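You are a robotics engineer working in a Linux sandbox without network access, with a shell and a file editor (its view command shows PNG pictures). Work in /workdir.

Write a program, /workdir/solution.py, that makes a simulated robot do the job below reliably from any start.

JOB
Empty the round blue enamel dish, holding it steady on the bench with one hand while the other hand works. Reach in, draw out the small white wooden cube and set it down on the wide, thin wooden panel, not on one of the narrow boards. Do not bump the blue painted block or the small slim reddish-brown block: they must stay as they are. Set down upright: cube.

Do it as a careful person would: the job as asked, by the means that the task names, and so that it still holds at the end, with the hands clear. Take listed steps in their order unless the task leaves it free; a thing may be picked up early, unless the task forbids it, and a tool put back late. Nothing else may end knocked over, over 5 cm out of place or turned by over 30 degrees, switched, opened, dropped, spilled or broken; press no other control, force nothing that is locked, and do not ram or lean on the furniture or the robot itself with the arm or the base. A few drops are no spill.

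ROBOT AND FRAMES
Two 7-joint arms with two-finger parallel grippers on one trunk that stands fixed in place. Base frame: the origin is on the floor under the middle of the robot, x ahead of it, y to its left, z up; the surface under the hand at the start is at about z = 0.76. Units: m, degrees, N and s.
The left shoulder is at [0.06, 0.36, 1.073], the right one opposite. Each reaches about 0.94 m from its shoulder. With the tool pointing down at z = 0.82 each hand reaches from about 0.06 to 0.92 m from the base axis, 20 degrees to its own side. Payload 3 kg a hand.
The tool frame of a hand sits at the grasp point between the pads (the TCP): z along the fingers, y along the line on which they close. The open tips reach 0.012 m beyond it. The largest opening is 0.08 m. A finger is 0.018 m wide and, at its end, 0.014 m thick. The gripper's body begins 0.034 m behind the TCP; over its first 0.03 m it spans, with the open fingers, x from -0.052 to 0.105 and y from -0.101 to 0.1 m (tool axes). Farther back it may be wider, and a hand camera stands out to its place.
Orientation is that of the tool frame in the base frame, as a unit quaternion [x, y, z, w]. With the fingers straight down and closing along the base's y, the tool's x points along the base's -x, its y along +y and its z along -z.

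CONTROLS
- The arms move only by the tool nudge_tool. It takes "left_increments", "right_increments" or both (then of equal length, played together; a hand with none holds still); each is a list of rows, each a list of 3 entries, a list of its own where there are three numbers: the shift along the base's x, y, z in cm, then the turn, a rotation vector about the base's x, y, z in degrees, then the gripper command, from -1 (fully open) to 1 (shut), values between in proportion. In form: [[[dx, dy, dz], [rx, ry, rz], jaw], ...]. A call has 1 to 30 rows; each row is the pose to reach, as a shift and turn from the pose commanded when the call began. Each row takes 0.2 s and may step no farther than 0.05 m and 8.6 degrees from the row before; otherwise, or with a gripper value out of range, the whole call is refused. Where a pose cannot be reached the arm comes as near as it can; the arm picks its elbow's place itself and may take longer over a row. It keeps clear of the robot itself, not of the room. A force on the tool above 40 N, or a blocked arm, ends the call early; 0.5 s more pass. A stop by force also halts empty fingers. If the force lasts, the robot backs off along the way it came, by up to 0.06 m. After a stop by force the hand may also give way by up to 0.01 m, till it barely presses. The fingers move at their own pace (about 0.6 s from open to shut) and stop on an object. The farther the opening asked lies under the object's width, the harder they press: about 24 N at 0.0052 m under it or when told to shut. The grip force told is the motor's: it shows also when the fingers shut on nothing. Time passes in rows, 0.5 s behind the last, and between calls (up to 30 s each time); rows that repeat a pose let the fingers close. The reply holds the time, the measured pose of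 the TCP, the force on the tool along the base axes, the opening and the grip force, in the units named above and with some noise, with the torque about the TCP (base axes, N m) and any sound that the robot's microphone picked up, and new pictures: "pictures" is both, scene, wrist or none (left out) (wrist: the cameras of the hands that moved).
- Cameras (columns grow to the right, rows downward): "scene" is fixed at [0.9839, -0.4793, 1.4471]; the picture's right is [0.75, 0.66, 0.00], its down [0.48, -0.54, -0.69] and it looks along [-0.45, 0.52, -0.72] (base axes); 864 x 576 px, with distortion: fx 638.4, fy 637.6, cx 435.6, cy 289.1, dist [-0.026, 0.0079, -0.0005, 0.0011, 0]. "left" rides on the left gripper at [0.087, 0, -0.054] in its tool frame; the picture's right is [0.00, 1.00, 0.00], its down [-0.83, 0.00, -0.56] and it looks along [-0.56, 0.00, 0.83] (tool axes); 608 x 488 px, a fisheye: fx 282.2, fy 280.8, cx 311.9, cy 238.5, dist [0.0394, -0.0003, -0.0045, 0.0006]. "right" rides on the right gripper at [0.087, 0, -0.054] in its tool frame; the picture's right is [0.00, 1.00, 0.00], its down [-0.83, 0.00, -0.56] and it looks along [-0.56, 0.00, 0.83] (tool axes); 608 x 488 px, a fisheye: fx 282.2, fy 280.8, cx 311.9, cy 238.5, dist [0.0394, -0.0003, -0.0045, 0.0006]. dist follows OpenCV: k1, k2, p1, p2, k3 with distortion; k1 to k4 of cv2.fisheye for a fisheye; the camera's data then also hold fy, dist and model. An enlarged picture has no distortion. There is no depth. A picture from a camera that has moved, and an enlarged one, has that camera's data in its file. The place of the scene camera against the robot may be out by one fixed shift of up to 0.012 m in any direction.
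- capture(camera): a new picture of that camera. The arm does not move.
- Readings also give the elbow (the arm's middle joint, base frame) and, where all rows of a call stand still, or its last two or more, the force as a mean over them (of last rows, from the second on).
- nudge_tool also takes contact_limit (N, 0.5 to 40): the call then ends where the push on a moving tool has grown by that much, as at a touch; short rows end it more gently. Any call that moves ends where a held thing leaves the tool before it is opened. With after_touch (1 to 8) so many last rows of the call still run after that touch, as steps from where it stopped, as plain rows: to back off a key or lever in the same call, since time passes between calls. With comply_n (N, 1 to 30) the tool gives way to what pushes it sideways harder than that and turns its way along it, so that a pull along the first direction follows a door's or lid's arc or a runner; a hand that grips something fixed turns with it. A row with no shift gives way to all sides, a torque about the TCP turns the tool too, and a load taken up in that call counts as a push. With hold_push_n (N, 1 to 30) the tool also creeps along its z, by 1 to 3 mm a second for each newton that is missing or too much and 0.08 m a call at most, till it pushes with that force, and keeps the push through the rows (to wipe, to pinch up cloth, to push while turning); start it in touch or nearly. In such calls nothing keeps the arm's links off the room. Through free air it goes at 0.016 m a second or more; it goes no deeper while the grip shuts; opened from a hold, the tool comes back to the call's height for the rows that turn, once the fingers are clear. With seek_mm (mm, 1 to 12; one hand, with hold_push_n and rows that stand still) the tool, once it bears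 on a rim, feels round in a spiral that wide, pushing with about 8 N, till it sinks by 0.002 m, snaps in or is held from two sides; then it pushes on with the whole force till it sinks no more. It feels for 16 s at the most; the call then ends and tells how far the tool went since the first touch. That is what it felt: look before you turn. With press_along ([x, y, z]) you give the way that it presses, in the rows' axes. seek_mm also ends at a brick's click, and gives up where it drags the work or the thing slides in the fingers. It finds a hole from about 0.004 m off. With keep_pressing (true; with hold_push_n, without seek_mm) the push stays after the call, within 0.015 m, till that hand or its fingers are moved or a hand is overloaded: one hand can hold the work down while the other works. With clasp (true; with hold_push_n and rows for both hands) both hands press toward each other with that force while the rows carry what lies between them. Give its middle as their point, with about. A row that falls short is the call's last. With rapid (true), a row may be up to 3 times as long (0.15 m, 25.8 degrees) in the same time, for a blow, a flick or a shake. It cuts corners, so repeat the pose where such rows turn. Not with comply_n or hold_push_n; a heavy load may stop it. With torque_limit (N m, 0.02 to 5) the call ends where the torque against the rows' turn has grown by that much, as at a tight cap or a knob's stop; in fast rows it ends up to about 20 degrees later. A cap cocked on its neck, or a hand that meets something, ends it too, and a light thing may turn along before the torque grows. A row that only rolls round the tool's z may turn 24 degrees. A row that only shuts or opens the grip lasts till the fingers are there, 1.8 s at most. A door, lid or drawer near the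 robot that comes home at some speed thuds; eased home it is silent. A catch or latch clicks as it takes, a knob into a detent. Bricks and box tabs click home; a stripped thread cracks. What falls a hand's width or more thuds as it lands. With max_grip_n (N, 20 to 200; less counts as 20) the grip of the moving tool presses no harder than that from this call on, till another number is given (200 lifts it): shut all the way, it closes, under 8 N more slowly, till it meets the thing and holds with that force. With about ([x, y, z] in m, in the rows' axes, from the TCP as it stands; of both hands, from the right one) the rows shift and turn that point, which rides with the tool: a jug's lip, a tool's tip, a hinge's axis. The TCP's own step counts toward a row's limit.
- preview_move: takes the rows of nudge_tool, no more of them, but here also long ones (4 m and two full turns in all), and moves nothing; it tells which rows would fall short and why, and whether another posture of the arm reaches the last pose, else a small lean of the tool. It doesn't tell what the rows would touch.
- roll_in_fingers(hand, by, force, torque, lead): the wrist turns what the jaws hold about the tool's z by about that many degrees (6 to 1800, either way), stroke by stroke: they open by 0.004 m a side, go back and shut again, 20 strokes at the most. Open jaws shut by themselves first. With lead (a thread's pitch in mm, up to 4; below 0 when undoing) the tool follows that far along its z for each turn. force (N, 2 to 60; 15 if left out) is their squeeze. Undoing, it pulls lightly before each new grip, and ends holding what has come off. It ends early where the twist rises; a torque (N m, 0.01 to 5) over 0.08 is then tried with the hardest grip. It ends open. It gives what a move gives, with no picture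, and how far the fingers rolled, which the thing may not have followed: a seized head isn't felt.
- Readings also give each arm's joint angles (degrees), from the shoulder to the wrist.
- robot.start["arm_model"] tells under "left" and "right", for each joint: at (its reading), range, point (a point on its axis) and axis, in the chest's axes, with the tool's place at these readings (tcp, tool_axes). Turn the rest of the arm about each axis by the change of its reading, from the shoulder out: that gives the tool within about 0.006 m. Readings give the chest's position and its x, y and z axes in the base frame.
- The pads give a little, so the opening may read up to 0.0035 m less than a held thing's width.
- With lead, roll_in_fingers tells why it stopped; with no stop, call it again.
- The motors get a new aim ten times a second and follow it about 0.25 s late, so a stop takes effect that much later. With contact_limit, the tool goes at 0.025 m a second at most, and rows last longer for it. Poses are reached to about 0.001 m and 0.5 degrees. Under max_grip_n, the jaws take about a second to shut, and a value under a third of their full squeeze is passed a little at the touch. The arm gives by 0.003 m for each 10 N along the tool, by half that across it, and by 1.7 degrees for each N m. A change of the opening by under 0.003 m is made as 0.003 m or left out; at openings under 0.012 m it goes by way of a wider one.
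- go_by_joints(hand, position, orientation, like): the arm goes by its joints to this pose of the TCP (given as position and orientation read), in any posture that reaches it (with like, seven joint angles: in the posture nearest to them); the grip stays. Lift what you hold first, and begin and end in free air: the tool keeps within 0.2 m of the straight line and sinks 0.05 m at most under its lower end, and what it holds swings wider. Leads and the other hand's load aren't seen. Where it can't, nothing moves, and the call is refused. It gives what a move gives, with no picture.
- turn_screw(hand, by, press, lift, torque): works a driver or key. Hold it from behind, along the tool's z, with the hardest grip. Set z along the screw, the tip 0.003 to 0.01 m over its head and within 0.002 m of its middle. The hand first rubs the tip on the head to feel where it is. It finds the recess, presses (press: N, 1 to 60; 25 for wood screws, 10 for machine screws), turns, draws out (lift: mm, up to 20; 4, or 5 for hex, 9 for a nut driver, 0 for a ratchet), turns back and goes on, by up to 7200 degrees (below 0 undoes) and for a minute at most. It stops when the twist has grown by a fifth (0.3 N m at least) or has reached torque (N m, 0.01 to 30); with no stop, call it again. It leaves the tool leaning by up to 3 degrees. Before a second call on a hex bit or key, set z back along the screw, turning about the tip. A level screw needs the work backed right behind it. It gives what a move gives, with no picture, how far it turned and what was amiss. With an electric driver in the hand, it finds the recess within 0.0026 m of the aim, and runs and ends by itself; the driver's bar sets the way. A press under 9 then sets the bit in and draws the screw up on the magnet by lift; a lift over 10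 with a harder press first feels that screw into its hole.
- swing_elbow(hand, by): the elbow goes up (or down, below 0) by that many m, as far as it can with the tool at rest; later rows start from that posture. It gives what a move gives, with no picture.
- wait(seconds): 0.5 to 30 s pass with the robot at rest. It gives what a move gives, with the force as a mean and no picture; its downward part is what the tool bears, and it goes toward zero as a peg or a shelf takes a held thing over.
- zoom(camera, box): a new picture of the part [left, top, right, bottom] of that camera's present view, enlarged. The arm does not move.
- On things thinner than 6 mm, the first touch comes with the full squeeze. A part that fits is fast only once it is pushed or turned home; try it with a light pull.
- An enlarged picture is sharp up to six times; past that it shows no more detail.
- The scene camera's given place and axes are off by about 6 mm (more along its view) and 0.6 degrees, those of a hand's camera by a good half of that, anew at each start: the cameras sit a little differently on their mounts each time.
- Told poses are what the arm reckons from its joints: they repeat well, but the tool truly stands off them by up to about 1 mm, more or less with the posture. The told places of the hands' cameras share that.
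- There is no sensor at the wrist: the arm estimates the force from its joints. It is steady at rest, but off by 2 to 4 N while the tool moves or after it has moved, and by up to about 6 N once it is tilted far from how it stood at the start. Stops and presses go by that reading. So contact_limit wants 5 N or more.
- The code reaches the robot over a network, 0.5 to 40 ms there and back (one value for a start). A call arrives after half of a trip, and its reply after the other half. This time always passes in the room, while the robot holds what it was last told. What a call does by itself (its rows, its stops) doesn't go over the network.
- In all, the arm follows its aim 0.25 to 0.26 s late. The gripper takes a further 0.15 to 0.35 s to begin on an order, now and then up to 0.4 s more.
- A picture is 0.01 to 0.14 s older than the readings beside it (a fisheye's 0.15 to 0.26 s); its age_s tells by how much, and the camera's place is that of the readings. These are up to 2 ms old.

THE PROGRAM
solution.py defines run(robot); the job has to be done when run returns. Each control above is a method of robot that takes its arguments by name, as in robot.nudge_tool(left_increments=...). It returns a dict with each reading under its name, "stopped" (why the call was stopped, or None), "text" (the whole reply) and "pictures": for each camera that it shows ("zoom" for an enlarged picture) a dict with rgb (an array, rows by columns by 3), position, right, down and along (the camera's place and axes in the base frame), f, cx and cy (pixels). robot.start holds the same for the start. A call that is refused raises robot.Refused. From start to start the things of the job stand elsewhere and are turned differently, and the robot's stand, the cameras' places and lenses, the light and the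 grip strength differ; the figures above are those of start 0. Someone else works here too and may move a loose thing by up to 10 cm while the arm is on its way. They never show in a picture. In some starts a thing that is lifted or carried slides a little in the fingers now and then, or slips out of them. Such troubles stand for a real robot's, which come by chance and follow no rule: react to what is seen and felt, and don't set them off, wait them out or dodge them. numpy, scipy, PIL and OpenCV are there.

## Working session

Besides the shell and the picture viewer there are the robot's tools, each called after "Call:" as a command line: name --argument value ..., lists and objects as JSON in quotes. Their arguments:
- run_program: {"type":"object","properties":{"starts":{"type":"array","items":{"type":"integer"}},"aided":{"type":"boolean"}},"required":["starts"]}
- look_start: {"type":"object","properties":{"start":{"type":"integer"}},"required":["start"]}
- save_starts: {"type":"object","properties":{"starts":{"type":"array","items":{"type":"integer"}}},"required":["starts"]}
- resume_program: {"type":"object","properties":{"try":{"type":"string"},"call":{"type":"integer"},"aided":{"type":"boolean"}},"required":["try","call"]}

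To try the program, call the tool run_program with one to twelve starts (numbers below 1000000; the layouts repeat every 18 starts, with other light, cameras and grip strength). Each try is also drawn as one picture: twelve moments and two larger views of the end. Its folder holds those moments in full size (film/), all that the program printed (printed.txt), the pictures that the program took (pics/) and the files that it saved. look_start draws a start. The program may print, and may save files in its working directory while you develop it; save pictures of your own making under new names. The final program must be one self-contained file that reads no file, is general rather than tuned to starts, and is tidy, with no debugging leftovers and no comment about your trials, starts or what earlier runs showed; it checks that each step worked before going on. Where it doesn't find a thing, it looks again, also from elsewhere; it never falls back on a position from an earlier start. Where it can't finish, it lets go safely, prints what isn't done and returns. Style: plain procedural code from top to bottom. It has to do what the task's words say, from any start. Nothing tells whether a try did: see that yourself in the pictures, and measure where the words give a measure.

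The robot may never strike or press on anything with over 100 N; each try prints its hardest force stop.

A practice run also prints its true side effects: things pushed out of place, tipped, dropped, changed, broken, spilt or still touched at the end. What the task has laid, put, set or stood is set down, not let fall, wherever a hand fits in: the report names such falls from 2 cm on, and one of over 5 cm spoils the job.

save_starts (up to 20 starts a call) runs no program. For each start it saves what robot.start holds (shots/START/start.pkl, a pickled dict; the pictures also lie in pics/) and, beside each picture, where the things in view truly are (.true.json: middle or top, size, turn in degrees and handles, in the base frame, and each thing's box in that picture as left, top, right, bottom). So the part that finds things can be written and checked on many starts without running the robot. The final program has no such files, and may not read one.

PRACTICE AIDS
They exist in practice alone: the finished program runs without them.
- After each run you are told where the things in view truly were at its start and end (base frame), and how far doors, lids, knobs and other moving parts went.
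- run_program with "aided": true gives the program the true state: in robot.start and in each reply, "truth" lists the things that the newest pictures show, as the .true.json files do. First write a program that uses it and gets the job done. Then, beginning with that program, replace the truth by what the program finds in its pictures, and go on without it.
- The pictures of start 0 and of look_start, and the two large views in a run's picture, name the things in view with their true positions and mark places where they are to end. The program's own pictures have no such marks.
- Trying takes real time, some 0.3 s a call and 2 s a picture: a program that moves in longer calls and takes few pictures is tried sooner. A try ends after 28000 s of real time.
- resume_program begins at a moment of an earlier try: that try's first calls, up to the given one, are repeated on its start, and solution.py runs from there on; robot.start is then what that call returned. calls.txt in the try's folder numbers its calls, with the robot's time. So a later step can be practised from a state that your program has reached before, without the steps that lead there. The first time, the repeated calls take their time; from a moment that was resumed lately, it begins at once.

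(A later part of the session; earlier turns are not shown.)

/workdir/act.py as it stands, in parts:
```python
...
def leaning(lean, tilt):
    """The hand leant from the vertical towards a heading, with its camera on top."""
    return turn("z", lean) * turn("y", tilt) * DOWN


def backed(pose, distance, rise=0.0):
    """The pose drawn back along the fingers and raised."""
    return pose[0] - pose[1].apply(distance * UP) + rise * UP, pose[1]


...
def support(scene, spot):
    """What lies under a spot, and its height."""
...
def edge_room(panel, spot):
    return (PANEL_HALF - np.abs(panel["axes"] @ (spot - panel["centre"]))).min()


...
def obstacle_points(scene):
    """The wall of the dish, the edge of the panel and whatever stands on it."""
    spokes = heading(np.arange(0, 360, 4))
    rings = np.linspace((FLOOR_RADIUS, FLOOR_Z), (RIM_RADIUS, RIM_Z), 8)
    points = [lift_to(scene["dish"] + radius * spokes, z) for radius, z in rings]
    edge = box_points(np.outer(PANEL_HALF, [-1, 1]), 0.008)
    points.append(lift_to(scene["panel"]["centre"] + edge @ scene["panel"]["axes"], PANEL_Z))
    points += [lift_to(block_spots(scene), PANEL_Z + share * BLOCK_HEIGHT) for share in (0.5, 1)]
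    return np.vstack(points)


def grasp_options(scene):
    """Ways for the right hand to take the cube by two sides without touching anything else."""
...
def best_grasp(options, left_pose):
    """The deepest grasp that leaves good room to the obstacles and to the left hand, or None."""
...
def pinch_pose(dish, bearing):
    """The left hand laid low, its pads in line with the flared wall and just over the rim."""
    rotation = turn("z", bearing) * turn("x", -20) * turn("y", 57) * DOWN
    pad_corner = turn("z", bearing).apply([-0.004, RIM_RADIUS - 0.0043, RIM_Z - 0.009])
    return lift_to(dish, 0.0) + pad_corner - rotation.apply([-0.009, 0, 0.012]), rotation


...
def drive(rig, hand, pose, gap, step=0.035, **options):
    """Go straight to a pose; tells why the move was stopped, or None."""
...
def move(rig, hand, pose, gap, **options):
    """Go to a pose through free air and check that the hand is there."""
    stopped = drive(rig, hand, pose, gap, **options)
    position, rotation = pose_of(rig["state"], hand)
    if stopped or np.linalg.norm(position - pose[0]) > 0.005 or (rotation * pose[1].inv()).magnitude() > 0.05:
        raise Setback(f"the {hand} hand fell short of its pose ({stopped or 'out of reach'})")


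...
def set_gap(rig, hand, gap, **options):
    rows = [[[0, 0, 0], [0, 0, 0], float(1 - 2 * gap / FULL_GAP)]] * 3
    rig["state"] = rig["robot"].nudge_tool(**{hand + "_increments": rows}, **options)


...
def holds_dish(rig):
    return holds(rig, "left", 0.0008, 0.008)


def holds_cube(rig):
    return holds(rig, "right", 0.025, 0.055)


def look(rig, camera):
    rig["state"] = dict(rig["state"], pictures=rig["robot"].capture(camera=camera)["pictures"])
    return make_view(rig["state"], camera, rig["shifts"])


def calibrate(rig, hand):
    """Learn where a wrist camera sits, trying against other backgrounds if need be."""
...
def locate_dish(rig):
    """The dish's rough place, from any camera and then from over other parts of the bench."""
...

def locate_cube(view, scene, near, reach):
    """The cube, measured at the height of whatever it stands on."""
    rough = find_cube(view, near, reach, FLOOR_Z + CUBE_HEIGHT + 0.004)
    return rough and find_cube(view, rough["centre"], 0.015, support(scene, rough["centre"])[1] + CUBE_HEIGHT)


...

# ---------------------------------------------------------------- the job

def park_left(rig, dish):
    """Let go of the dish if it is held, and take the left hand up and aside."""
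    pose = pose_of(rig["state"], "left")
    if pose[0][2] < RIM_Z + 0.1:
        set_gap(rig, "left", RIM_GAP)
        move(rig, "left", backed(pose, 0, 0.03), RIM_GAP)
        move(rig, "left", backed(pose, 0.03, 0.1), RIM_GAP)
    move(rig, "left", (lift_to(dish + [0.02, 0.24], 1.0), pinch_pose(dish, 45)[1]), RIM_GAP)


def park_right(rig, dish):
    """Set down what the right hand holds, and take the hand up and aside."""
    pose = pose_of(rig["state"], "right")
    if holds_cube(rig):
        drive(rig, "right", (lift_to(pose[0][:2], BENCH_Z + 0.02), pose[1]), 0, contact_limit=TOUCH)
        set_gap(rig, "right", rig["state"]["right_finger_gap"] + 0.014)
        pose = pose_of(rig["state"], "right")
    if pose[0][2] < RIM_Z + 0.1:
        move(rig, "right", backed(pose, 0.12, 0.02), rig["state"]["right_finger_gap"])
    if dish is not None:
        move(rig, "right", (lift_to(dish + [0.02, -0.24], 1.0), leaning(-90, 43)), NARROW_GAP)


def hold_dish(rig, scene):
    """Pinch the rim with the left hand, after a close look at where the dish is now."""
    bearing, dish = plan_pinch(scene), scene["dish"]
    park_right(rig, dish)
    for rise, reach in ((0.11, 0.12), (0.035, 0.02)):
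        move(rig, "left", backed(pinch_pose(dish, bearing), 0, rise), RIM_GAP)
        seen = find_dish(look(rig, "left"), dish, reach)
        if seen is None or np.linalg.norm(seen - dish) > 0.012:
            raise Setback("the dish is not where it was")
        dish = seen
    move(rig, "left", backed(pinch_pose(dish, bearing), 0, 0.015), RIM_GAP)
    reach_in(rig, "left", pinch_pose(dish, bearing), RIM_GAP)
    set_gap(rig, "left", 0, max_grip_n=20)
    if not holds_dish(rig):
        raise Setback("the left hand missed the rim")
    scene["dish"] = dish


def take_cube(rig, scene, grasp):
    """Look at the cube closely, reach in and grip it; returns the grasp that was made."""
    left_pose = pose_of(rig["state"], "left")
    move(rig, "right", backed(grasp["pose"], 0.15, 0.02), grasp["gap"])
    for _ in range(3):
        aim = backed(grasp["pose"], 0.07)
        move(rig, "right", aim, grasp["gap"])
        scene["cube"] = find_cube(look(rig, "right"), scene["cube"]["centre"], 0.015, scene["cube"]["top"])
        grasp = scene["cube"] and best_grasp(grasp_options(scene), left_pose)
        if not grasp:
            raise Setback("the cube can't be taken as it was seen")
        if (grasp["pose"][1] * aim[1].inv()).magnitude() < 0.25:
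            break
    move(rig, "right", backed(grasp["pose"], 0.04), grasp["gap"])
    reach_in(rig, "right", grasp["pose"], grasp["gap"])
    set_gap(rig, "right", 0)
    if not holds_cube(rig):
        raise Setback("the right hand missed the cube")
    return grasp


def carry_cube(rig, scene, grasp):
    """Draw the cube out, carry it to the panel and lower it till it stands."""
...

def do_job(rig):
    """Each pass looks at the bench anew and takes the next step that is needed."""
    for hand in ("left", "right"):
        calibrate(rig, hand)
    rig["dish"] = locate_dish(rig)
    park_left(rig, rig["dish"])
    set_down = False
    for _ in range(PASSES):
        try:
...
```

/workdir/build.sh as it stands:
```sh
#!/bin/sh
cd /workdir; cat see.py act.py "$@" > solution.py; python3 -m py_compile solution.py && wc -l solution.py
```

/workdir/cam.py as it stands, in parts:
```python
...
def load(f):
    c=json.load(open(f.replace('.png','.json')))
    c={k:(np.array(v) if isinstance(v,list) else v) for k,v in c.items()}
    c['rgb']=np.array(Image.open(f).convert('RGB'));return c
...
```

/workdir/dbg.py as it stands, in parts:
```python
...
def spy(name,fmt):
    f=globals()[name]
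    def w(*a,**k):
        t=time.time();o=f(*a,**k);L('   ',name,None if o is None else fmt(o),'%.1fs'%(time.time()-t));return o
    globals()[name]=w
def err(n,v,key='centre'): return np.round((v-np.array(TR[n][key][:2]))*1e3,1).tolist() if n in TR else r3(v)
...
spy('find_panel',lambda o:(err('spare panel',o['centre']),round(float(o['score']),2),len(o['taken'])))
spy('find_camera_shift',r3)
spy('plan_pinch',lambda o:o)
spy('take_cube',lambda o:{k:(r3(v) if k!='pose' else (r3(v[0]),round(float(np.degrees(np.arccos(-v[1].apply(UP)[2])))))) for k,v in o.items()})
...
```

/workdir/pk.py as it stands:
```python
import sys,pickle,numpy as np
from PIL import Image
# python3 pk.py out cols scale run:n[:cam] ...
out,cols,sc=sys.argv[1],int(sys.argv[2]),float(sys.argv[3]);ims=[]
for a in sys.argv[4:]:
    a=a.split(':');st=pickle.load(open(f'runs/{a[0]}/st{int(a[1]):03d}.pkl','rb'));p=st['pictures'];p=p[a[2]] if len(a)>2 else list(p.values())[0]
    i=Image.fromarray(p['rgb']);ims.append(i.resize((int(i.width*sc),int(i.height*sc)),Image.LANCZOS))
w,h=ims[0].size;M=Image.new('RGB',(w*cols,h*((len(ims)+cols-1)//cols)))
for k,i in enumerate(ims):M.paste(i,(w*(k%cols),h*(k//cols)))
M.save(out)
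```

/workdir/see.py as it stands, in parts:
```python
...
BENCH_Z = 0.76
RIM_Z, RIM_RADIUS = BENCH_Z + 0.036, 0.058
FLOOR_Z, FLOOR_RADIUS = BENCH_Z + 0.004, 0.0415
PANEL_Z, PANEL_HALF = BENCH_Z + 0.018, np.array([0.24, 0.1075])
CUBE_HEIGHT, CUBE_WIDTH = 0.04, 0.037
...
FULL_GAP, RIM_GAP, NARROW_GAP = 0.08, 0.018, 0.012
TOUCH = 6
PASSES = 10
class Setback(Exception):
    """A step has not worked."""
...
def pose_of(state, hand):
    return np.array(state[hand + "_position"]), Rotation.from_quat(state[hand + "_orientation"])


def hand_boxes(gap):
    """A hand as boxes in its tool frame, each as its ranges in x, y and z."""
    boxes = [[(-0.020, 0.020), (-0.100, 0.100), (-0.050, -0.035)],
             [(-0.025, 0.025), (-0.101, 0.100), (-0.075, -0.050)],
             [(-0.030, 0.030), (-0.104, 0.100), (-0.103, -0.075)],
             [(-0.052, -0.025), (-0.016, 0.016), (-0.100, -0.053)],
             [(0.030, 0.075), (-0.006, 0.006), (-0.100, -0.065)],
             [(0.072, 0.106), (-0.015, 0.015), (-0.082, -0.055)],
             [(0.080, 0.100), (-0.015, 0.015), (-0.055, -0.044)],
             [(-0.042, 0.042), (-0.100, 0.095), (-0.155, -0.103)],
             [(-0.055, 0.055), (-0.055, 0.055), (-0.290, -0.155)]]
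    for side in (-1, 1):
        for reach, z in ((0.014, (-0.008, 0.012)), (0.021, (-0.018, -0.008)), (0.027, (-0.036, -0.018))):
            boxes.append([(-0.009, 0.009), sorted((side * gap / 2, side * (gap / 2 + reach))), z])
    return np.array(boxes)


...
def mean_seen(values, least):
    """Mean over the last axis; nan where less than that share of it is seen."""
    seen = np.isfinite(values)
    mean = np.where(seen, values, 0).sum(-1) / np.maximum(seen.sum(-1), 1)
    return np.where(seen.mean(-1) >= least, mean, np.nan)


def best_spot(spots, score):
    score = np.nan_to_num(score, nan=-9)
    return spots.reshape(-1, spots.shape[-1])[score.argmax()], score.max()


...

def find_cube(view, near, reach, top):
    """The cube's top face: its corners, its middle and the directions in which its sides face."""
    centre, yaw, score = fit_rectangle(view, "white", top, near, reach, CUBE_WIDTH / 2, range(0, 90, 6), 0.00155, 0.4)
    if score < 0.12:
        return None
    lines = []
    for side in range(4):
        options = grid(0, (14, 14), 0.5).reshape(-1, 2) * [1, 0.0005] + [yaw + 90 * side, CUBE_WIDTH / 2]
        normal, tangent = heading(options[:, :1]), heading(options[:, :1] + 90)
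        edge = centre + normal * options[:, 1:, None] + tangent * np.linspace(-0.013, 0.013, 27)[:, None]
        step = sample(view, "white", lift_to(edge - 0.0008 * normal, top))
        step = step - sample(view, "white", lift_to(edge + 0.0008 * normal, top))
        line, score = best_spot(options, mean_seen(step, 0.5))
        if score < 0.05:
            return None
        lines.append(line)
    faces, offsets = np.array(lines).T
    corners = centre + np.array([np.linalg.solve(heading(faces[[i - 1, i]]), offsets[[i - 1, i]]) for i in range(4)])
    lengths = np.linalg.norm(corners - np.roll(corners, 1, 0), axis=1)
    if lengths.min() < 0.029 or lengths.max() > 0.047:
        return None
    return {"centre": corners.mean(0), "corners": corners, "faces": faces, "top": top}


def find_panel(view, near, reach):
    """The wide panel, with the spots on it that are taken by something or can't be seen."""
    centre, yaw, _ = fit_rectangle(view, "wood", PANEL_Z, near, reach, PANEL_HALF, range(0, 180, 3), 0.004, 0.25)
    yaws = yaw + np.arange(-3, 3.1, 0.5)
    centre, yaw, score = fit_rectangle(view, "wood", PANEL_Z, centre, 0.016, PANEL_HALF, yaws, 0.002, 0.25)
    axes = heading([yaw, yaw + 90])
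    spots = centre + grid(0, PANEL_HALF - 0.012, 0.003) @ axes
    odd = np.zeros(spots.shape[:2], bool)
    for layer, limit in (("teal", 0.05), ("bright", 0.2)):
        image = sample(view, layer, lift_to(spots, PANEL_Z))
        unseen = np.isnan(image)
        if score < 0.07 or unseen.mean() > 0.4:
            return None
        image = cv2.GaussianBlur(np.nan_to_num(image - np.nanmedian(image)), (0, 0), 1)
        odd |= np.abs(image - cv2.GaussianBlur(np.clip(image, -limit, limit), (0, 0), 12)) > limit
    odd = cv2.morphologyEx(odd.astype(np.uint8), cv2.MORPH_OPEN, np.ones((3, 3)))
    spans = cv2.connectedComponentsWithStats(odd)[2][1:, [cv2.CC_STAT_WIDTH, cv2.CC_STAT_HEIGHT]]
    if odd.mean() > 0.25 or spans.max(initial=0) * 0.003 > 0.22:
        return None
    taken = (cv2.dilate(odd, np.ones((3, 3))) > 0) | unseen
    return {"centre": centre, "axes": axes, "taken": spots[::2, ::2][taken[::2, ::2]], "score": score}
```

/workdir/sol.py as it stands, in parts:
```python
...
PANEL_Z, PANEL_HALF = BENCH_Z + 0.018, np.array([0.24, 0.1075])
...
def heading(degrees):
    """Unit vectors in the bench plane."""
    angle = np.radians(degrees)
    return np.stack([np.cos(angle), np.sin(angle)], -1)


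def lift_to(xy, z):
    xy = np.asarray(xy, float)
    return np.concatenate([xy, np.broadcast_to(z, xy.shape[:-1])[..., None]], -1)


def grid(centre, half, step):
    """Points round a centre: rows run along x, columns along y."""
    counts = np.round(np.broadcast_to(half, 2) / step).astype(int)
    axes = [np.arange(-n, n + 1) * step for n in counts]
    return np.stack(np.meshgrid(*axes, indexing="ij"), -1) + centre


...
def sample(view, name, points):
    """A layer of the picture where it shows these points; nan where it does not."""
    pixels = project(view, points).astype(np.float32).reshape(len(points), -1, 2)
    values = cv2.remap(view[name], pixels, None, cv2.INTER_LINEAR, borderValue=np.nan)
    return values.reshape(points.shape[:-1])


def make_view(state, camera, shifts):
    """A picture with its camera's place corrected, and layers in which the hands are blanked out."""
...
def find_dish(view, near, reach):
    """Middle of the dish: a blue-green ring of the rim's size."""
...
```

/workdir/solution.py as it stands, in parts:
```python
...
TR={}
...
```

View /workdir/pics/a.png

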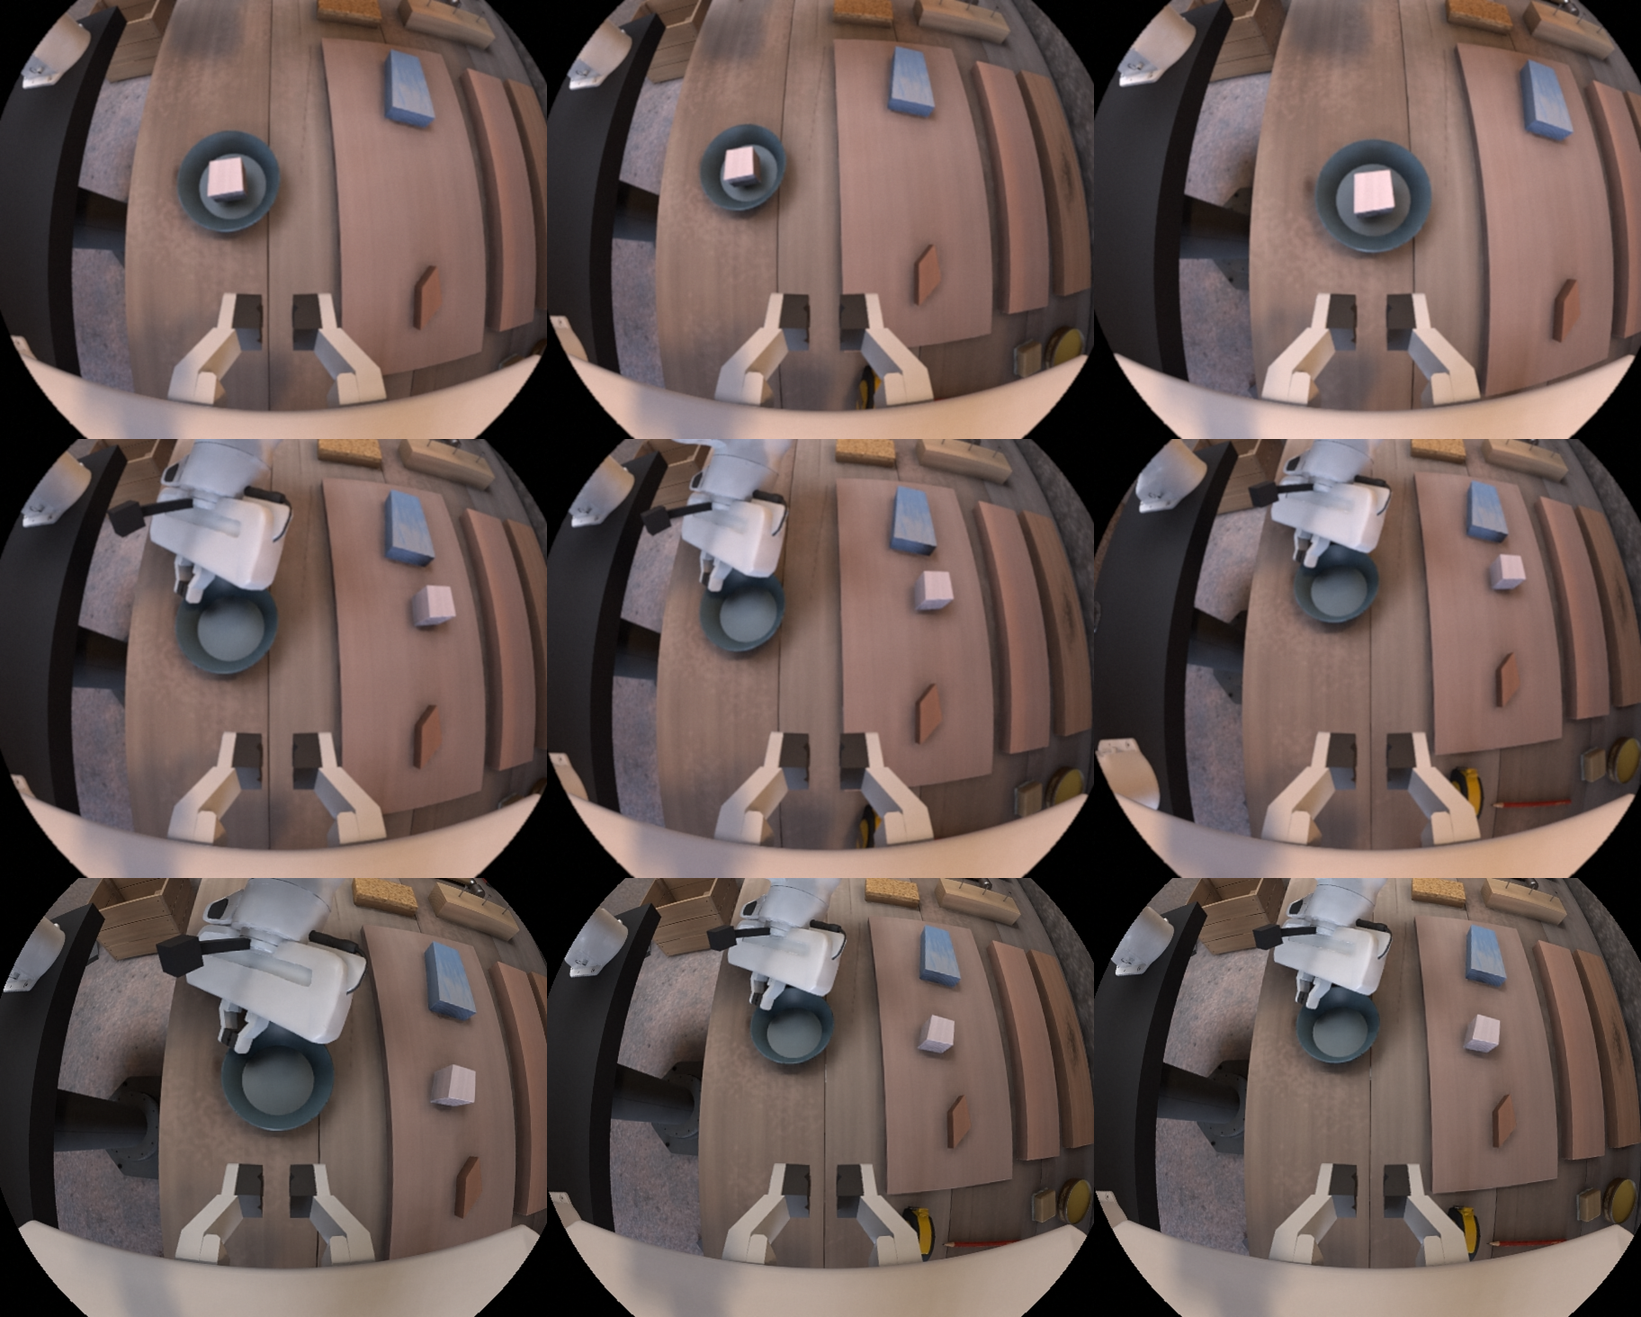

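```bash
cd /workdir && ./build.sh && cp solution.py sol.py && cat > data.py <<'E'
import pickle,glob,re,ast,os,json
import numpy as np
def run_states(run,tag):
    log=open(f'runs/{run}/log.txt').read().split('\n')
    sh=[np.array(ast.literal_eval(re.search(r'\[.*\]',l).group(0))) for l in log if 'find_camera_shift [' in l][:2]
    shifts=dict(zip(('left','right'),sh));out=[];TR={}
    for l in log:
        a=l.split()
        if len(a)>4 and a[0].isdigit():
            f=f'runs/{run}/st{int(a[0]):03d}.pkl'
            if os.path.exists(f):
                st=pickle.load(open(f,'rb'))
                for t in st.get('truth') or []: TR[t['name']]=t
                if tag in a[3]: out.append((f'{run}:{a[0]}',st,shifts,dict(TR)))
    return out
E
cat > t8.py <<'E'
from sol import *
from data import *
from PIL import Image
ims=[]
for name,st,sh,T in run_states('009_start0','survey')+run_states('009_start8','survey')[:10]:
    v=make_view(st,'right',sh);pc=np.array(T['spare panel']['centre'][:2]);ax=heading([-89.3,0.7])
    o=[]
    for axis in(0,1):
        for sg in(-1,1):
            t=np.linspace(-1,1,60)[:,None]*PANEL_HALF[1-axis]*0.95*ax[1-axis]+pc
            f=lambda L,d:sample(v,L,lift_to(t+sg*(PANEL_HALF[axis]+d)*ax[axis],PANEL_Z))
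            b=f('bright',-.008)-f('bright',.006);c=f('teal',.012)-f('teal',-.012)
            o.append('%5.2f %5.2f (%.1f)'%(np.nanmean(np.clip(b,-.25,.25)),np.nanmean(c),np.isfinite(b).mean()))
    print(name,' | '.join(o))
    if name in('009_start0:4','009_start0:6','009_start0:43','009_start8:4'):
        P=lift_to(grid(pc+[-.06,0],(0.25,0.33),0.002),PANEL_Z)
        row=[]
        for L,w in(('wood',1.2),('bright',1.0),('teal',.35)):
            a=sample(v,L,P);row.append(np.nan_to_num(np.clip((a-np.nanmedian(a))/w*255+128,0,255)).astype(np.uint8))
        ims.append(np.vstack(row))
Image.fromarray(np.hstack(ims)).save('pics/a.png')
E
python3 t8.py 2>/dev/null
```

```text
667 solution.py
009_start0:4  0.23 -0.03 (1.0) |   nan   nan (0.0) |  0.24  0.06 (0.9) |  0.25  0.03 (1.0)
009_start0:6  0.24 -0.03 (1.0) |   nan   nan (0.0) |  0.25  0.05 (0.8) |  0.25  0.04 (1.0)
009_start0:8  0.23 -0.01 (1.0) |   nan   nan (0.0) |  0.25  0.08 (0.8) |  0.25 -0.01 (0.9)
009_start0:19  0.16  0.01 (1.0) |   nan   nan (0.0) |  0.24  0.06 (0.8) |  0.25  0.02 (0.9)
009_start0:21  0.16 -0.00 (1.0) |   nan   nan (0.0) |  0.25  0.05 (0.8) |  0.25  0.04 (1.0)
009_start0:23  0.18 -0.00 (0.8) |   nan   nan (0.0) |  0.25  0.09 (0.6) |  0.25 -0.01 (0.9)
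009_start0:37  0.16  0.00 (1.0) |   nan   nan (0.0) |  0.24  0.06 (0.8) |  0.25  0.02 (1.0)
009_start0:39  0.16  0.00 (1.0) |   nan   nan (0.0) |  0.25  0.05 (0.8) |  0.25  0.04 (1.0)
009_start0:41  0.17 -0.00 (0.8) |   nan   nan (0.0) |  0.25  0.09 (0.6) |  0.25 -0.01 (0.9)
009_start0:43  0.14 -0.02 (1.0) |  0.25  0.05 (1.0) |  0.25  0.07 (0.9) |  0.25  0.03 (1.0)
009_start8:4  0.23 -0.01 (1.0) |   nan   nan (0.0) |  0.24  0.06 (0.8) |  0.25 -0.01 (0.9)
009_start8:6  0.25 -0.00 (1.0) |   nan   nan (0.0) |  0.24  0.06 (0.8) |  0.25  0.02 (1.0)
009_start8:8  0.23 -0.00 (1.0) |   nan   nan (0.0) |  0.25  0.07 (0.8) |  0.25 -0.04 (0.9)
009_start8:19  0.14  0.02 (1.0) |   nan   nan (0.0) |  0.24  0.06 (0.8) |  0.25 -0.00 (0.9)
009_start8:21  0.15  0.02 (1.0) |   nan   nan (0.0) |  0.24  0.05 (0.8) |  0.25  0.02 (1.0)
009_start8:23  0.18  0.01 (0.8) |   nan   nan (0.0) |  0.25  0.08 (0.6) |  0.25 -0.04 (0.9)
009_start8:37  0.15  0.02 (1.0) |   nan   nan (0.0) |  0.25  0.07 (0.8) |  0.25 -0.00 (0.9)
009_start8:39  0.15  0.02 (1.0) |   nan   nan (0.0) |  0.24  0.05 (0.8) |  0.25  0.02 (1.0)
009_start8:41  0.17  0.01 (0.8) |   nan   nan (0.0) |  0.25  0.08 (0.6) |  0.25 -0.04 (0.9)
009_start8:43  0.12  0.01 (1.0) |  0.25  0.04 (0.9) |  0.25  0.06 (0.9) |  0.25  0.01 (1.0)
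```

View /workdir/pics/a.png

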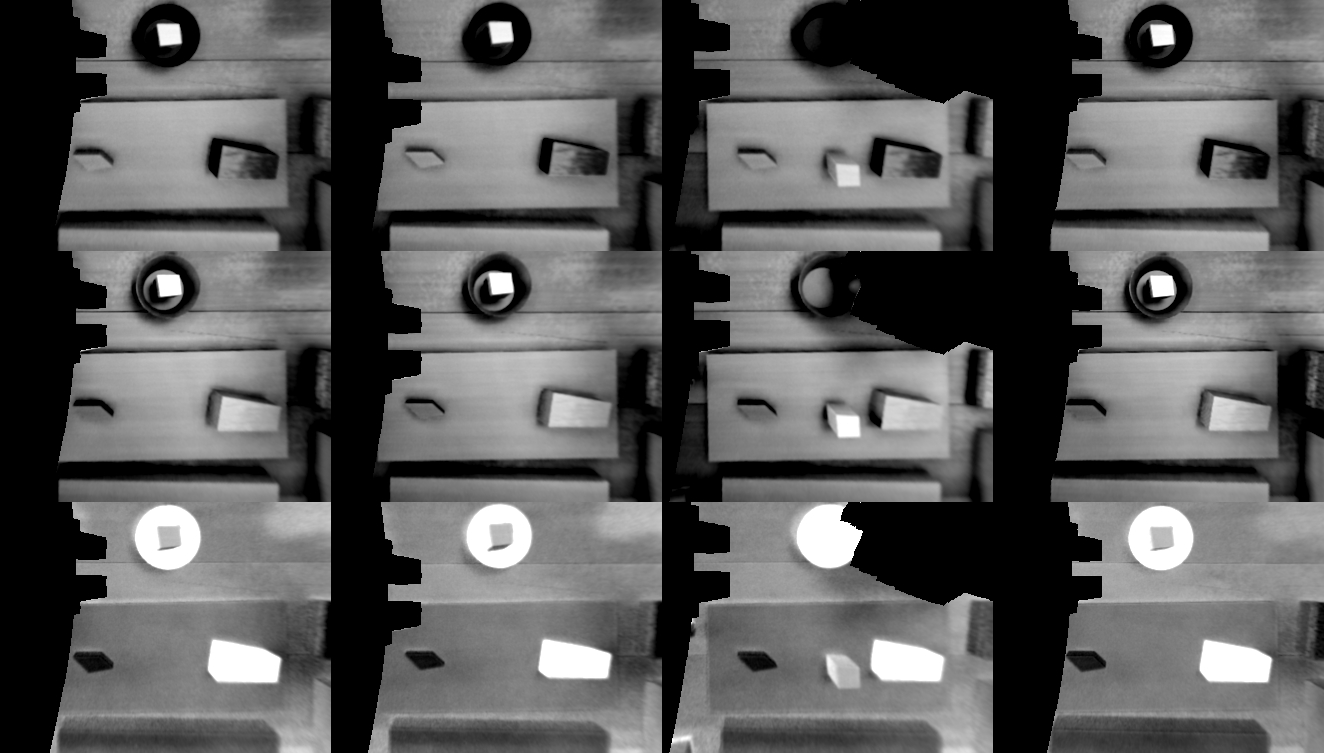

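```bash
cd /workdir && cat > t9.py <<'E'
import sol
from sol import *
from data import *
S=[]
for r in('009_start0','009_start8'):
    for tag,cam in(('hold_dish','left'),('survey','right'),('take_cube','right')):
        for name,st,sh,T in run_states(r,tag)[:7]:
            S.append((name,tag,make_view(st,cam,sh),np.array(T['enamel dish']['centre'][:2]),st['left_finger_gap']<.01))
for name,tag,v,d,held in S:
    o=[]
    for R in(.057,.058,.059,.060):
        sol.RIM_RADIUS=R;f=find_dish(v,d,0.02);o.append(None if f is None else np.round((f-d)*1e3,1).tolist())
    print(name,tag,held,*o)
E
python3 t9.py; python3 pk.py pics/a.png 3 0.9 009_start0:12 009_start0:14 009_start0:26 009_start8:14 009_start8:26 009_start8:31
```

```text
009_start0:12 hold_dish False [-2.0, -2.5] [-1.5, -1.0] [-1.0, 0.0] [-0.5, 1.0]
009_start0:14 hold_dish False [-2.5, -2.0] [-1.5, -1.0] [-1.0, 0.0] [-0.5, 1.5]
009_start0:4 survey False [0.5, -4.0] [0.0, -2.0] [-1.0, -1.0] [-1.5, -1.0]
009_start0:6 survey False [1.0, -3.5] [-0.5, -1.5] [-1.0, -1.5] [-1.5, -1.5]
009_start0:8 survey False [1.5, -3.5] [0.0, -2.5] [-1.0, -1.5] [-1.0, -1.5]
009_start0:19 survey True [0.0, -4.0] [-1.0, -3.0] [-1.5, -2.0] [-2.0, -1.0]
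009_start0:21 survey True [1.0, -4.5] [0.5, -3.5] [0.0, -2.5] [-0.5, -1.5]
009_start0:23 survey True [0.0, -4.5] [-0.5, -3.0] [-1.0, -2.0] [-1.5, -1.0]
009_start0:37 survey True [0.0, -4.0] [-0.5, -2.5] [-1.0, -1.5] [-1.5, -0.5]
009_start0:26 take_cube True [0.5, -4.0] [-1.0, -3.0] [-1.0, -1.5] [-1.0, -0.5]
009_start8:12 hold_dish False [-1.0, -1.5] [-0.5, 0.0] [0.0, 1.0] [0.5, 2.0]
009_start8:14 hold_dish False [-3.0, -1.0] [-2.0, 0.0] [-1.5, 1.0] [-0.5, 2.0]
009_start8:4 survey False [2.0, -3.0] [0.5, -0.5] [0.5, -1.0] [0.0, -0.5]
009_start8:6 survey False [3.0, -3.0] [2.0, -0.5] [1.5, -0.5] [1.5, -0.5]
009_start8:8 survey False [1.0, -3.0] [0.0, -0.5] [0.0, -0.5] [0.0, -0.5]
009_start8:19 survey True [2.5, -3.0] [1.0, -2.0] [1.0, -0.5] [0.5, 0.5]
009_start8:21 survey True [3.0, -3.0] [2.5, -1.5] [2.5, -0.5] [2.0, 0.5]
009_start8:23 survey True [0.5, -3.0] [0.5, -1.5] [0.0, -0.5] [0.0, 0.5]
009_start8:37 survey True [1.5, -2.5] [1.0, -1.5] [0.5, -0.5] [0.5, 1.0]
009_start8:26 take_cube True [2.0, -2.5] [0.5, -1.5] [0.0, -1.0] [0.0, -0.5]
009_start8:54 take_cube True [4.0, -1.0] [4.0, 0.0] [4.0, 0.5] [3.0, 0.5]
009_start8:87 take_cube True [2.5, -1.5] [4.0, 0.5] [3.0, 0.5] [2.5, 1.0]
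009_start8:104 take_cube True [3.5, -1.5] [4.0, 0.0] [4.0, 0.5] [2.5, 1.0]
```

View /workdir/pics/a.png

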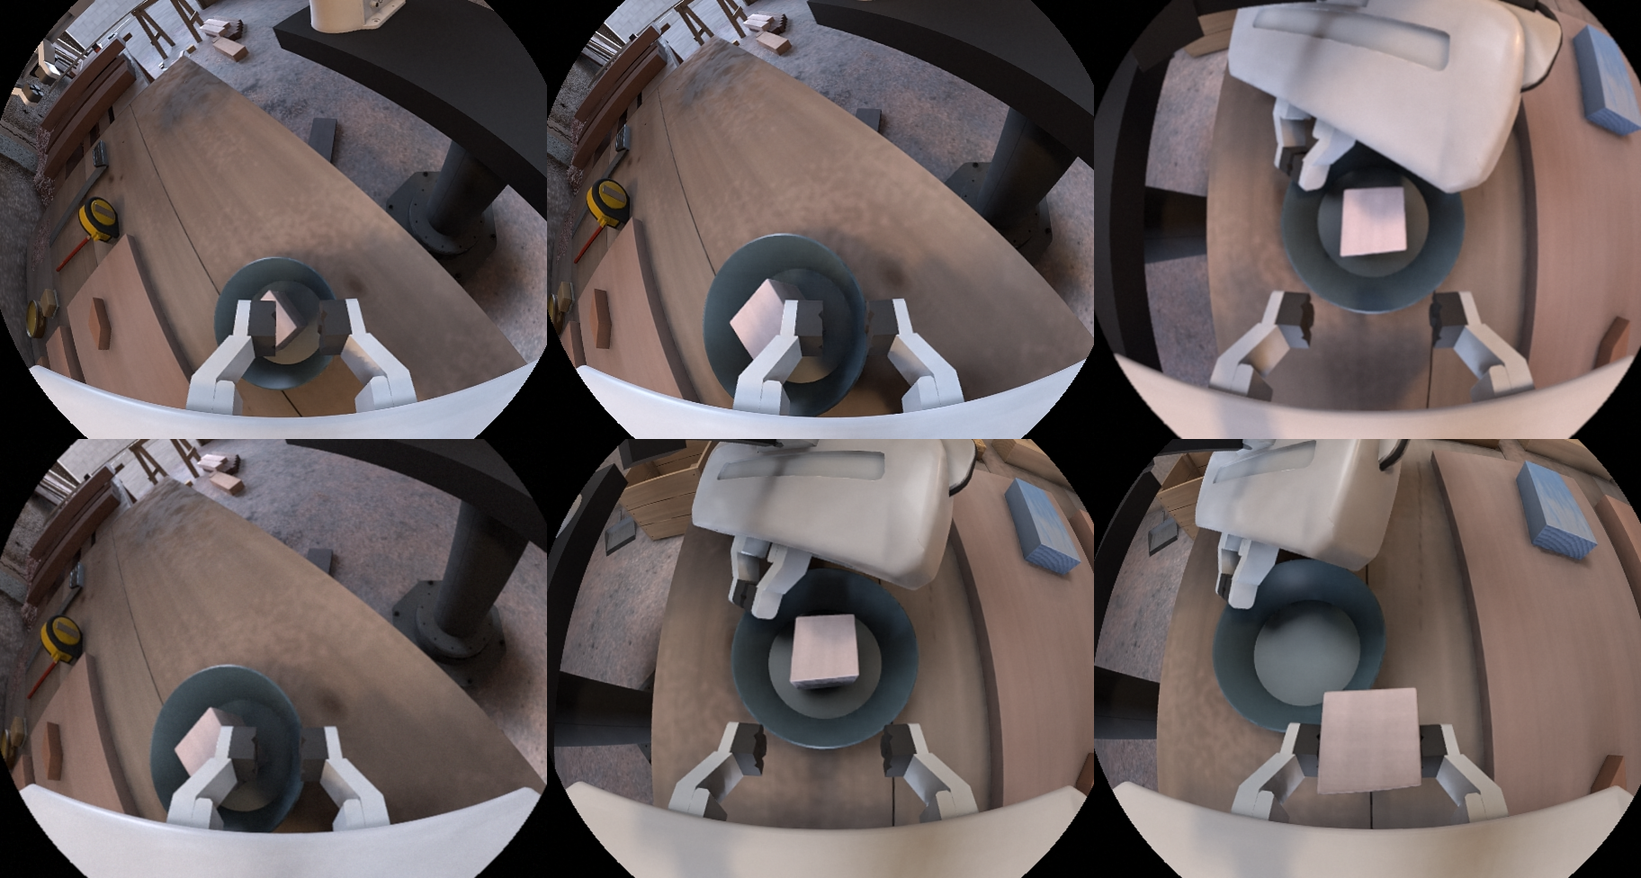

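```bash
cd /workdir && python3 - <<'E'
s=open('see.py').read()
s=s.replace("RIM_Z, RIM_RADIUS = BENCH_Z + 0.036, 0.058\n","RIM_Z, RIM_RADIUS, WALL = BENCH_Z + 0.036, 0.0595, 0.002\n")
s=s.replace('''    boxes = [[(-0.020, 0.020), (-0.100, 0.100), (-0.050, -0.035)],
             [(-0.025, 0.025), (-0.101, 0.100), (-0.075, -0.050)],''','''    boxes = [[(-0.018, 0.018), (-0.096, 0.096), (-0.046, -0.035)],
             [(-0.024, 0.024), (-0.101, 0.100), (-0.075, -0.046)],''')
s=s.replace("if score < 0.07 or unseen.mean() > 0.4:","if score < 0.12 or unseen.mean() > 0.4:")
s=s.replace('''def find_cube(view, near, reach, top):''','''def spot_cube(view, near, reach):
    """The cube's rough place from any side: a patch of its size that is whiter than all round it."""
    spots = grid(near, reach, 0.004)[:, :, None]
    middle = FLOOR_Z + CUBE_HEIGHT * 0.7
    inner = sample(view, "white", lift_to(spots + grid(0, 0.012, 0.006).reshape(-1, 2), middle))
    outer = sample(view, "white", lift_to(spots + 0.052 * heading(np.arange(0, 360, 15)), middle))
    sectors = np.nan_to_num(mean_seen(outer.reshape(*outer.shape[:2], 8, 3), 0.5), nan=0)
    contrast = mean_seen(inner, 0.7) - np.where((sectors > 0).sum(-1) >= 4, sectors.max(-1), np.nan)
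    spot, score = best_spot(spots, contrast)
    return spot if score > 0.15 else None


def find_cube(view, near, reach, top):''')
open('see.py','w').write(s)

s=open('act.py').read()
s=s.replace("(RIM_RADIUS, RIM_Z), 8)","(RIM_RADIUS - WALL, RIM_Z), 8)")
s=s.replace("[-0.004, RIM_RADIUS - 0.0043, RIM_Z - 0.009]","[-0.004, RIM_RADIUS - 0.0055, RIM_Z - 0.009]")
a=s.index("def locate_cube(");b=s.index("# ---------------------------------------------------------------- the job")
s=s[:a]+'''def measure_cube(rig, scene, near, reach):
    """Measure the cube, and the dish round it, with the right camera from above."""
    view, (place, height) = look(rig, "right"), support(scene, near)
    dish = find_dish(view, scene["dish"], 0.01) if place == "dish" else None
    if dish is not None:
        scene["dish"] = dish
    scene["cube"] = find_cube(view, near, reach, height + CUBE_HEIGHT)
    return scene["cube"]


def survey(rig, scene):
    """Find dish, panel and cube with the right camera, from several places if need be."""
    origin, dish, panel = lift_to(scene["dish"], 0.0), None, None
    for offset in ((0.07, -0.18, 1.03), (0.11, -0.25, 1.06), (0.11, -0.09, 1.06), (-0.02, -0.16, 1.0)):
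        move(rig, "right", (origin + offset, leaning(-90, 43)), NARROW_GAP)
        view = look(rig, "right")
        if dish is None:
            dish = scene["dish"] if holds_dish(rig) else find_dish(view, scene["dish"], 0.13)
        panel = panel or find_panel(view, origin[:2] + [0.1, 0], 0.3)
        spot = spot_cube(view, origin[:2] + [0.1, 0], (0.24, 0.2))
        if dish is not None and panel and spot is not None:
            break
    if holds_dish(rig):
        panel = panel or scene["panel"]
    for name, found in (("dish", dish), ("panel", panel), ("cube", spot)):
        if found is None:
            raise Setback(f"the {name} was not found")
    scene.update(dish=dish, panel=panel)
    for offset in ((-0.005, -0.045, 0.93), (-0.03, -0.06, 0.95), (0.0, -0.09, 0.92)):
        move(rig, "right", (lift_to(spot, 0.0) + offset, leaning(-90, 43)), NARROW_GAP)
        if measure_cube(rig, scene, spot, 0.03):
            return
    raise Setback("the cube's top was not made out")


'''+s[b:]
s=s.replace('''    for rise, reach in ((0.11, 0.12), (0.035, 0.02)):
        move(rig, "left", backed(pinch_pose(dish, bearing), 0, rise), RIM_GAP)
        seen = find_dish(look(rig, "left"), dish, reach)
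''','''    for back, rise in ((0.04, 0.09), (0.0, 0.035)):
        move(rig, "left", backed(pinch_pose(dish, bearing), back, rise), RIM_GAP)
        seen = find_dish(look(rig, "left"), dish, 0.03)
''')
s=s.replace('''        scene["cube"] = find_cube(look(rig, "right"), scene["cube"]["centre"], 0.015, scene["cube"]["top"])
        grasp = scene["cube"] and best_grasp(grasp_options(scene), left_pose)
''','''        grasp = measure_cube(rig, scene, scene["cube"]["centre"], 0.015) and best_grasp(grasp_options(scene), left_pose)
''')
a=s.index("def do_job(")
s=s[:a]+'''def do_job(rig, scene):
    """Each pass looks at the bench anew and takes the next step that is needed."""
    for hand in ("left", "right"):
        calibrate(rig, hand)
    scene["dish"] = locate_dish(rig)
    set_down = False
    for _ in range(PASSES):
        try:
            if not holds_dish(rig):
                park_left(rig, scene["dish"])
            survey(rig, scene)
            spot = scene["cube"]["centre"]
            grasp = best_grasp(grasp_options(scene), pose_of(rig["state"], "left"))
            if edge_room(scene["panel"], spot) > 0.035 and (set_down or not grasp):
                return
            if support(scene, spot)[0] == "dish" and not (holds_dish(rig) and grasp):
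                hold_dish(rig, scene)
            elif grasp:
                set_down = False
                carry_cube(rig, scene, take_cube(rig, scene, grasp))
                set_down = True
            else:
                park_left(rig, scene["dish"])
                raise Setback("there is no room to take the cube")
        except Setback as setback:
            print("Trying again:", setback)
        free_right(rig)
    raise Setback("too many steps have failed")


def run(robot):
    rig, scene = {"robot": robot, "state": robot.start, "shifts": {}}, {}
    try:
        do_job(rig, scene)
        print("The dish is empty and the cube stands on the panel.")
    except (Setback, robot.Refused) as trouble:
        print("Not done: the cube has not been stood on the panel;", trouble)
    for park in (park_right, park_left) if "dish" in scene else ():
        try:
            park(rig, scene["dish"])
        except (Setback, robot.Refused) as trouble:
            print("Not done: a hand is not clear;", trouble)
'''
a=s.index("def park_left(");b=s.index("def hold_dish(")
s=s[:a]+'''def park_left(rig, dish):
    """Let go of the dish if it is held, and take the left hand up and aside."""
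    pose = pose_of(rig["state"], "left")
    if pose[0][2] < RIM_Z + 0.06:
        set_gap(rig, "left", RIM_GAP)
        move(rig, "left", backed(pose, 0, 0.03), RIM_GAP)
        move(rig, "left", backed(pose, 0.04, 0.09), RIM_GAP)
    aside = lift_to(dish + [0.02, 0.24], 1.0), pinch_pose(dish, 45)[1]
    if np.linalg.norm(pose[0] - aside[0]) > 0.02:
        move(rig, "left", aside, RIM_GAP)


def free_right(rig):
    """Lower and let go of what the right hand holds, and draw the hand back from the bench."""
    position, rotation = pose_of(rig["state"], "right")
    if holds_cube(rig):
        drive(rig, "right", (lift_to(position[:2], BENCH_Z + 0.02), rotation), 0, contact_limit=TOUCH)
        set_gap(rig, "right", rig["state"]["right_finger_gap"] + 0.012)
    if position[2] < RIM_Z + 0.1:
        move(rig, "right", backed(pose_of(rig["state"], "right"), 0.12, 0.02), rig["state"]["right_finger_gap"])


def park_right(rig, dish):
    free_right(rig)
    move(rig, "right", (lift_to(dish + [0.02, -0.22], 1.0), leaning(-90, 43)), NARROW_GAP)


'''+s[b:]
s=s.replace('''    park_right(rig, dish)
    for back, rise''','''    park_right(rig, dish)
    park_left(rig, dish)
    for back, rise''')
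open('act.py','w').write(s)
s=open('dbg.py').read()
s=s.replace("spy('find_camera_shift',r3)","spy('find_camera_shift',r3)\nspy('spot_cube',lambda o:err('cube offcut',o))")
open('dbg.py','w').write(s)
E
./build.sh && cp solution.py sol.py && python3 t6.py | cut -c1-150 && cat > t10.py <<'E'
import sol
from sol import *
from data import *
import time
bs=sol.best_spot;last=[0]
def b(*a):
    o=bs(*a);last[0]=o[1];return o
sol.best_spot=b
for name,st,sh,T in run_states('009_start0','survey')+run_states('009_start8','survey')[:16]:
    v=make_view(st,'right',sh);d=np.array(T['enamel dish']['centre'][:2]);t=time.time();c=spot_cube(v,d+[.1,0],(.24,.2))
    print(name,None if c is None else np.round((c-T['cube offcut']['centre'][:2])*1e3),round(float(last[0]),2),end=' | ')
print(time.time()-t)
E
python3 t10.py
```

```text
693 solution.py
(0.436, 0.02) b 37 lean -87 tilt 43 depth 0.010 room 0.0050 apart 0.014 land [ 0.277 -0.005  0.808] lean -120 route [[0.002, -0.029, 0.838], [0.075, -
(0.5, 0.007) b 37 lean -87 tilt 43 depth 0.010 room 0.0050 apart 0.014 land [ 0.277 -0.005  0.808] lean -120 route [[0.002, -0.029, 0.838], [0.075, -0
(0.6, 0.06) b 37 lean -87 tilt 43 depth 0.010 room 0.0050 apart 0.014 land [ 0.188 -0.021  0.808] lean -105 route [[0.002, -0.029, 0.838], [0.053, -0.
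(0.6, -0.03) b 37 lean -87 tilt 43 depth 0.010 room 0.0050 apart 0.014 land [ 0.19  -0.021  0.808] lean -90 route [[0.002, -0.029, 0.838], [0.053, -0.
10 b 45 lean -77 tilt 43 depth 0.010 room 0.0050 apart 0.014 land [ 0.203 -0.021  0.808] lean -105 route [[0.007, -0.029, 0.838], [0.074, -0.104, 0.83
25 b 61 lean -62 tilt 49 depth 0.010 room 0.0037 apart 0.014 land [ 0.205 -0.015  0.808] lean -105 route [[0.011, -0.021, 0.838], [0.097, -0.09, 0.838
40 b 77 lean -47 tilt 43 depth 0.010 room 0.0050 apart 0.014 land [ 0.188 -0.021  0.808] lean -105 route [[0.02, -0.021, 0.838], [0.117, -0.08, 0.838]
55 b 93 lean -32 tilt 49 depth 0.005 room 0.0078 apart 0.020 land [ 0.188 -0.006  0.813] lean -105 route [[0.025, -0.016, 0.843], [0.134, -0.055, 0.84
70 b 21 lean -103 tilt 49 depth 0.010 room 0.0032 apart 0.014 land [ 0.19  -0.03   0.808] lean -90 route [[-0.004, -0.022, 0.838], [0.027, -0.102, 0.8
85 b 37 lean -88 tilt 49 depth 0.010 room 0.0036 apart 0.015 land [ 0.19  -0.015  0.808] lean -90 route [[0.002, -0.022, 0.838], [0.052, -0.1, 0.838]]
off 0 b 101 lean -87 tilt 49 depth -0.003 room 0.0020 apart 0.013 land [ 0.188 -0.021  0.821] lean -105 route [[0.019, -0.029, 0.851], [0.063, -0.067,
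off 45 there is no way past the left hand
off 90 there is no room for both hands at the dish
off 135 there is no room for both hands at the dish
off 180 b 37 lean -87 tilt 43 depth -0.003 room 0.0019 apart 0.008 land [ 0.19  -0.015  0.821] lean -90 route [[-0.016, -0.023, 0.851], [0.04, -0.101,
off 225 b 37 lean -87 tilt 49 depth -0.003 room 0.0047 apart 0.024 land [ 0.19  -0.015  0.821] lean -90 route [[-0.011, -0.024, 0.851], [0.043, -0.102
off 270 b 37 lean -87 tilt 49 depth 0.001 room 0.0059 apart 0.024 land [ 0.19  -0.015  0.817] lean -90 route [[0.001, -0.029, 0.847], [0.052, -0.106, 
off 315 b 61 lean -87 tilt 49 depth -0.003 room 0.0058 apart 0.021 land [ 0.19  -0.015  0.821] lean -105 route [[0.013, -0.024, 0.851], [0.059, -0.062
009_start0:4 [-1.  1.] 1.06 | 009_start0:6 [-1.  1.] 1.02 | 009_start0:8 [-1.  1.] 1.06 | 009_start0:19 [-1.  4.] 1.07 | 009_start0:21 [-2.  1.] 1.02 | 009_start0:23 [2. 5.] 1.08 | 009_start0:37 [15. 19.] 0.47 | 009_start0:39 [15.  7.] 0.45 | 009_start0:41 [27. 15.] 0.47 | 009_start0:43 [19. 19.] 0.47 | 009_start8:4 [-1.  1.] 1.05 | 009_start8:6 [-1.  1.] 1.01 | 009_start8:8 [-1.  1.] 1.1 | 009_start8:19 [3. 5.] 1.19 | 009_start8:21 [-2.  1.] 1.07 | 009_start8:23 [-2.  9.] 1.18 | 009_start8:37 [7. 3.] 0.48 | 009_start8:39 [-189.   -1.] 0.51 | 009_start8:41 [23.  7.] 0.47 | 009_start8:43 [15. 15.] 0.48 | 009_start8:45 [11. 11.] 0.49 | 009_start8:47 [-189.   -1.] 0.5 | 009_start8:49 [19.  3.] 0.47 | 009_start8:51 [11. 15.] 0.48 | 009_start8:62 [10. 10.] 0.49 | 009_start8:64 [10. 14.] 0.49 | 0.04380607604980469
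```

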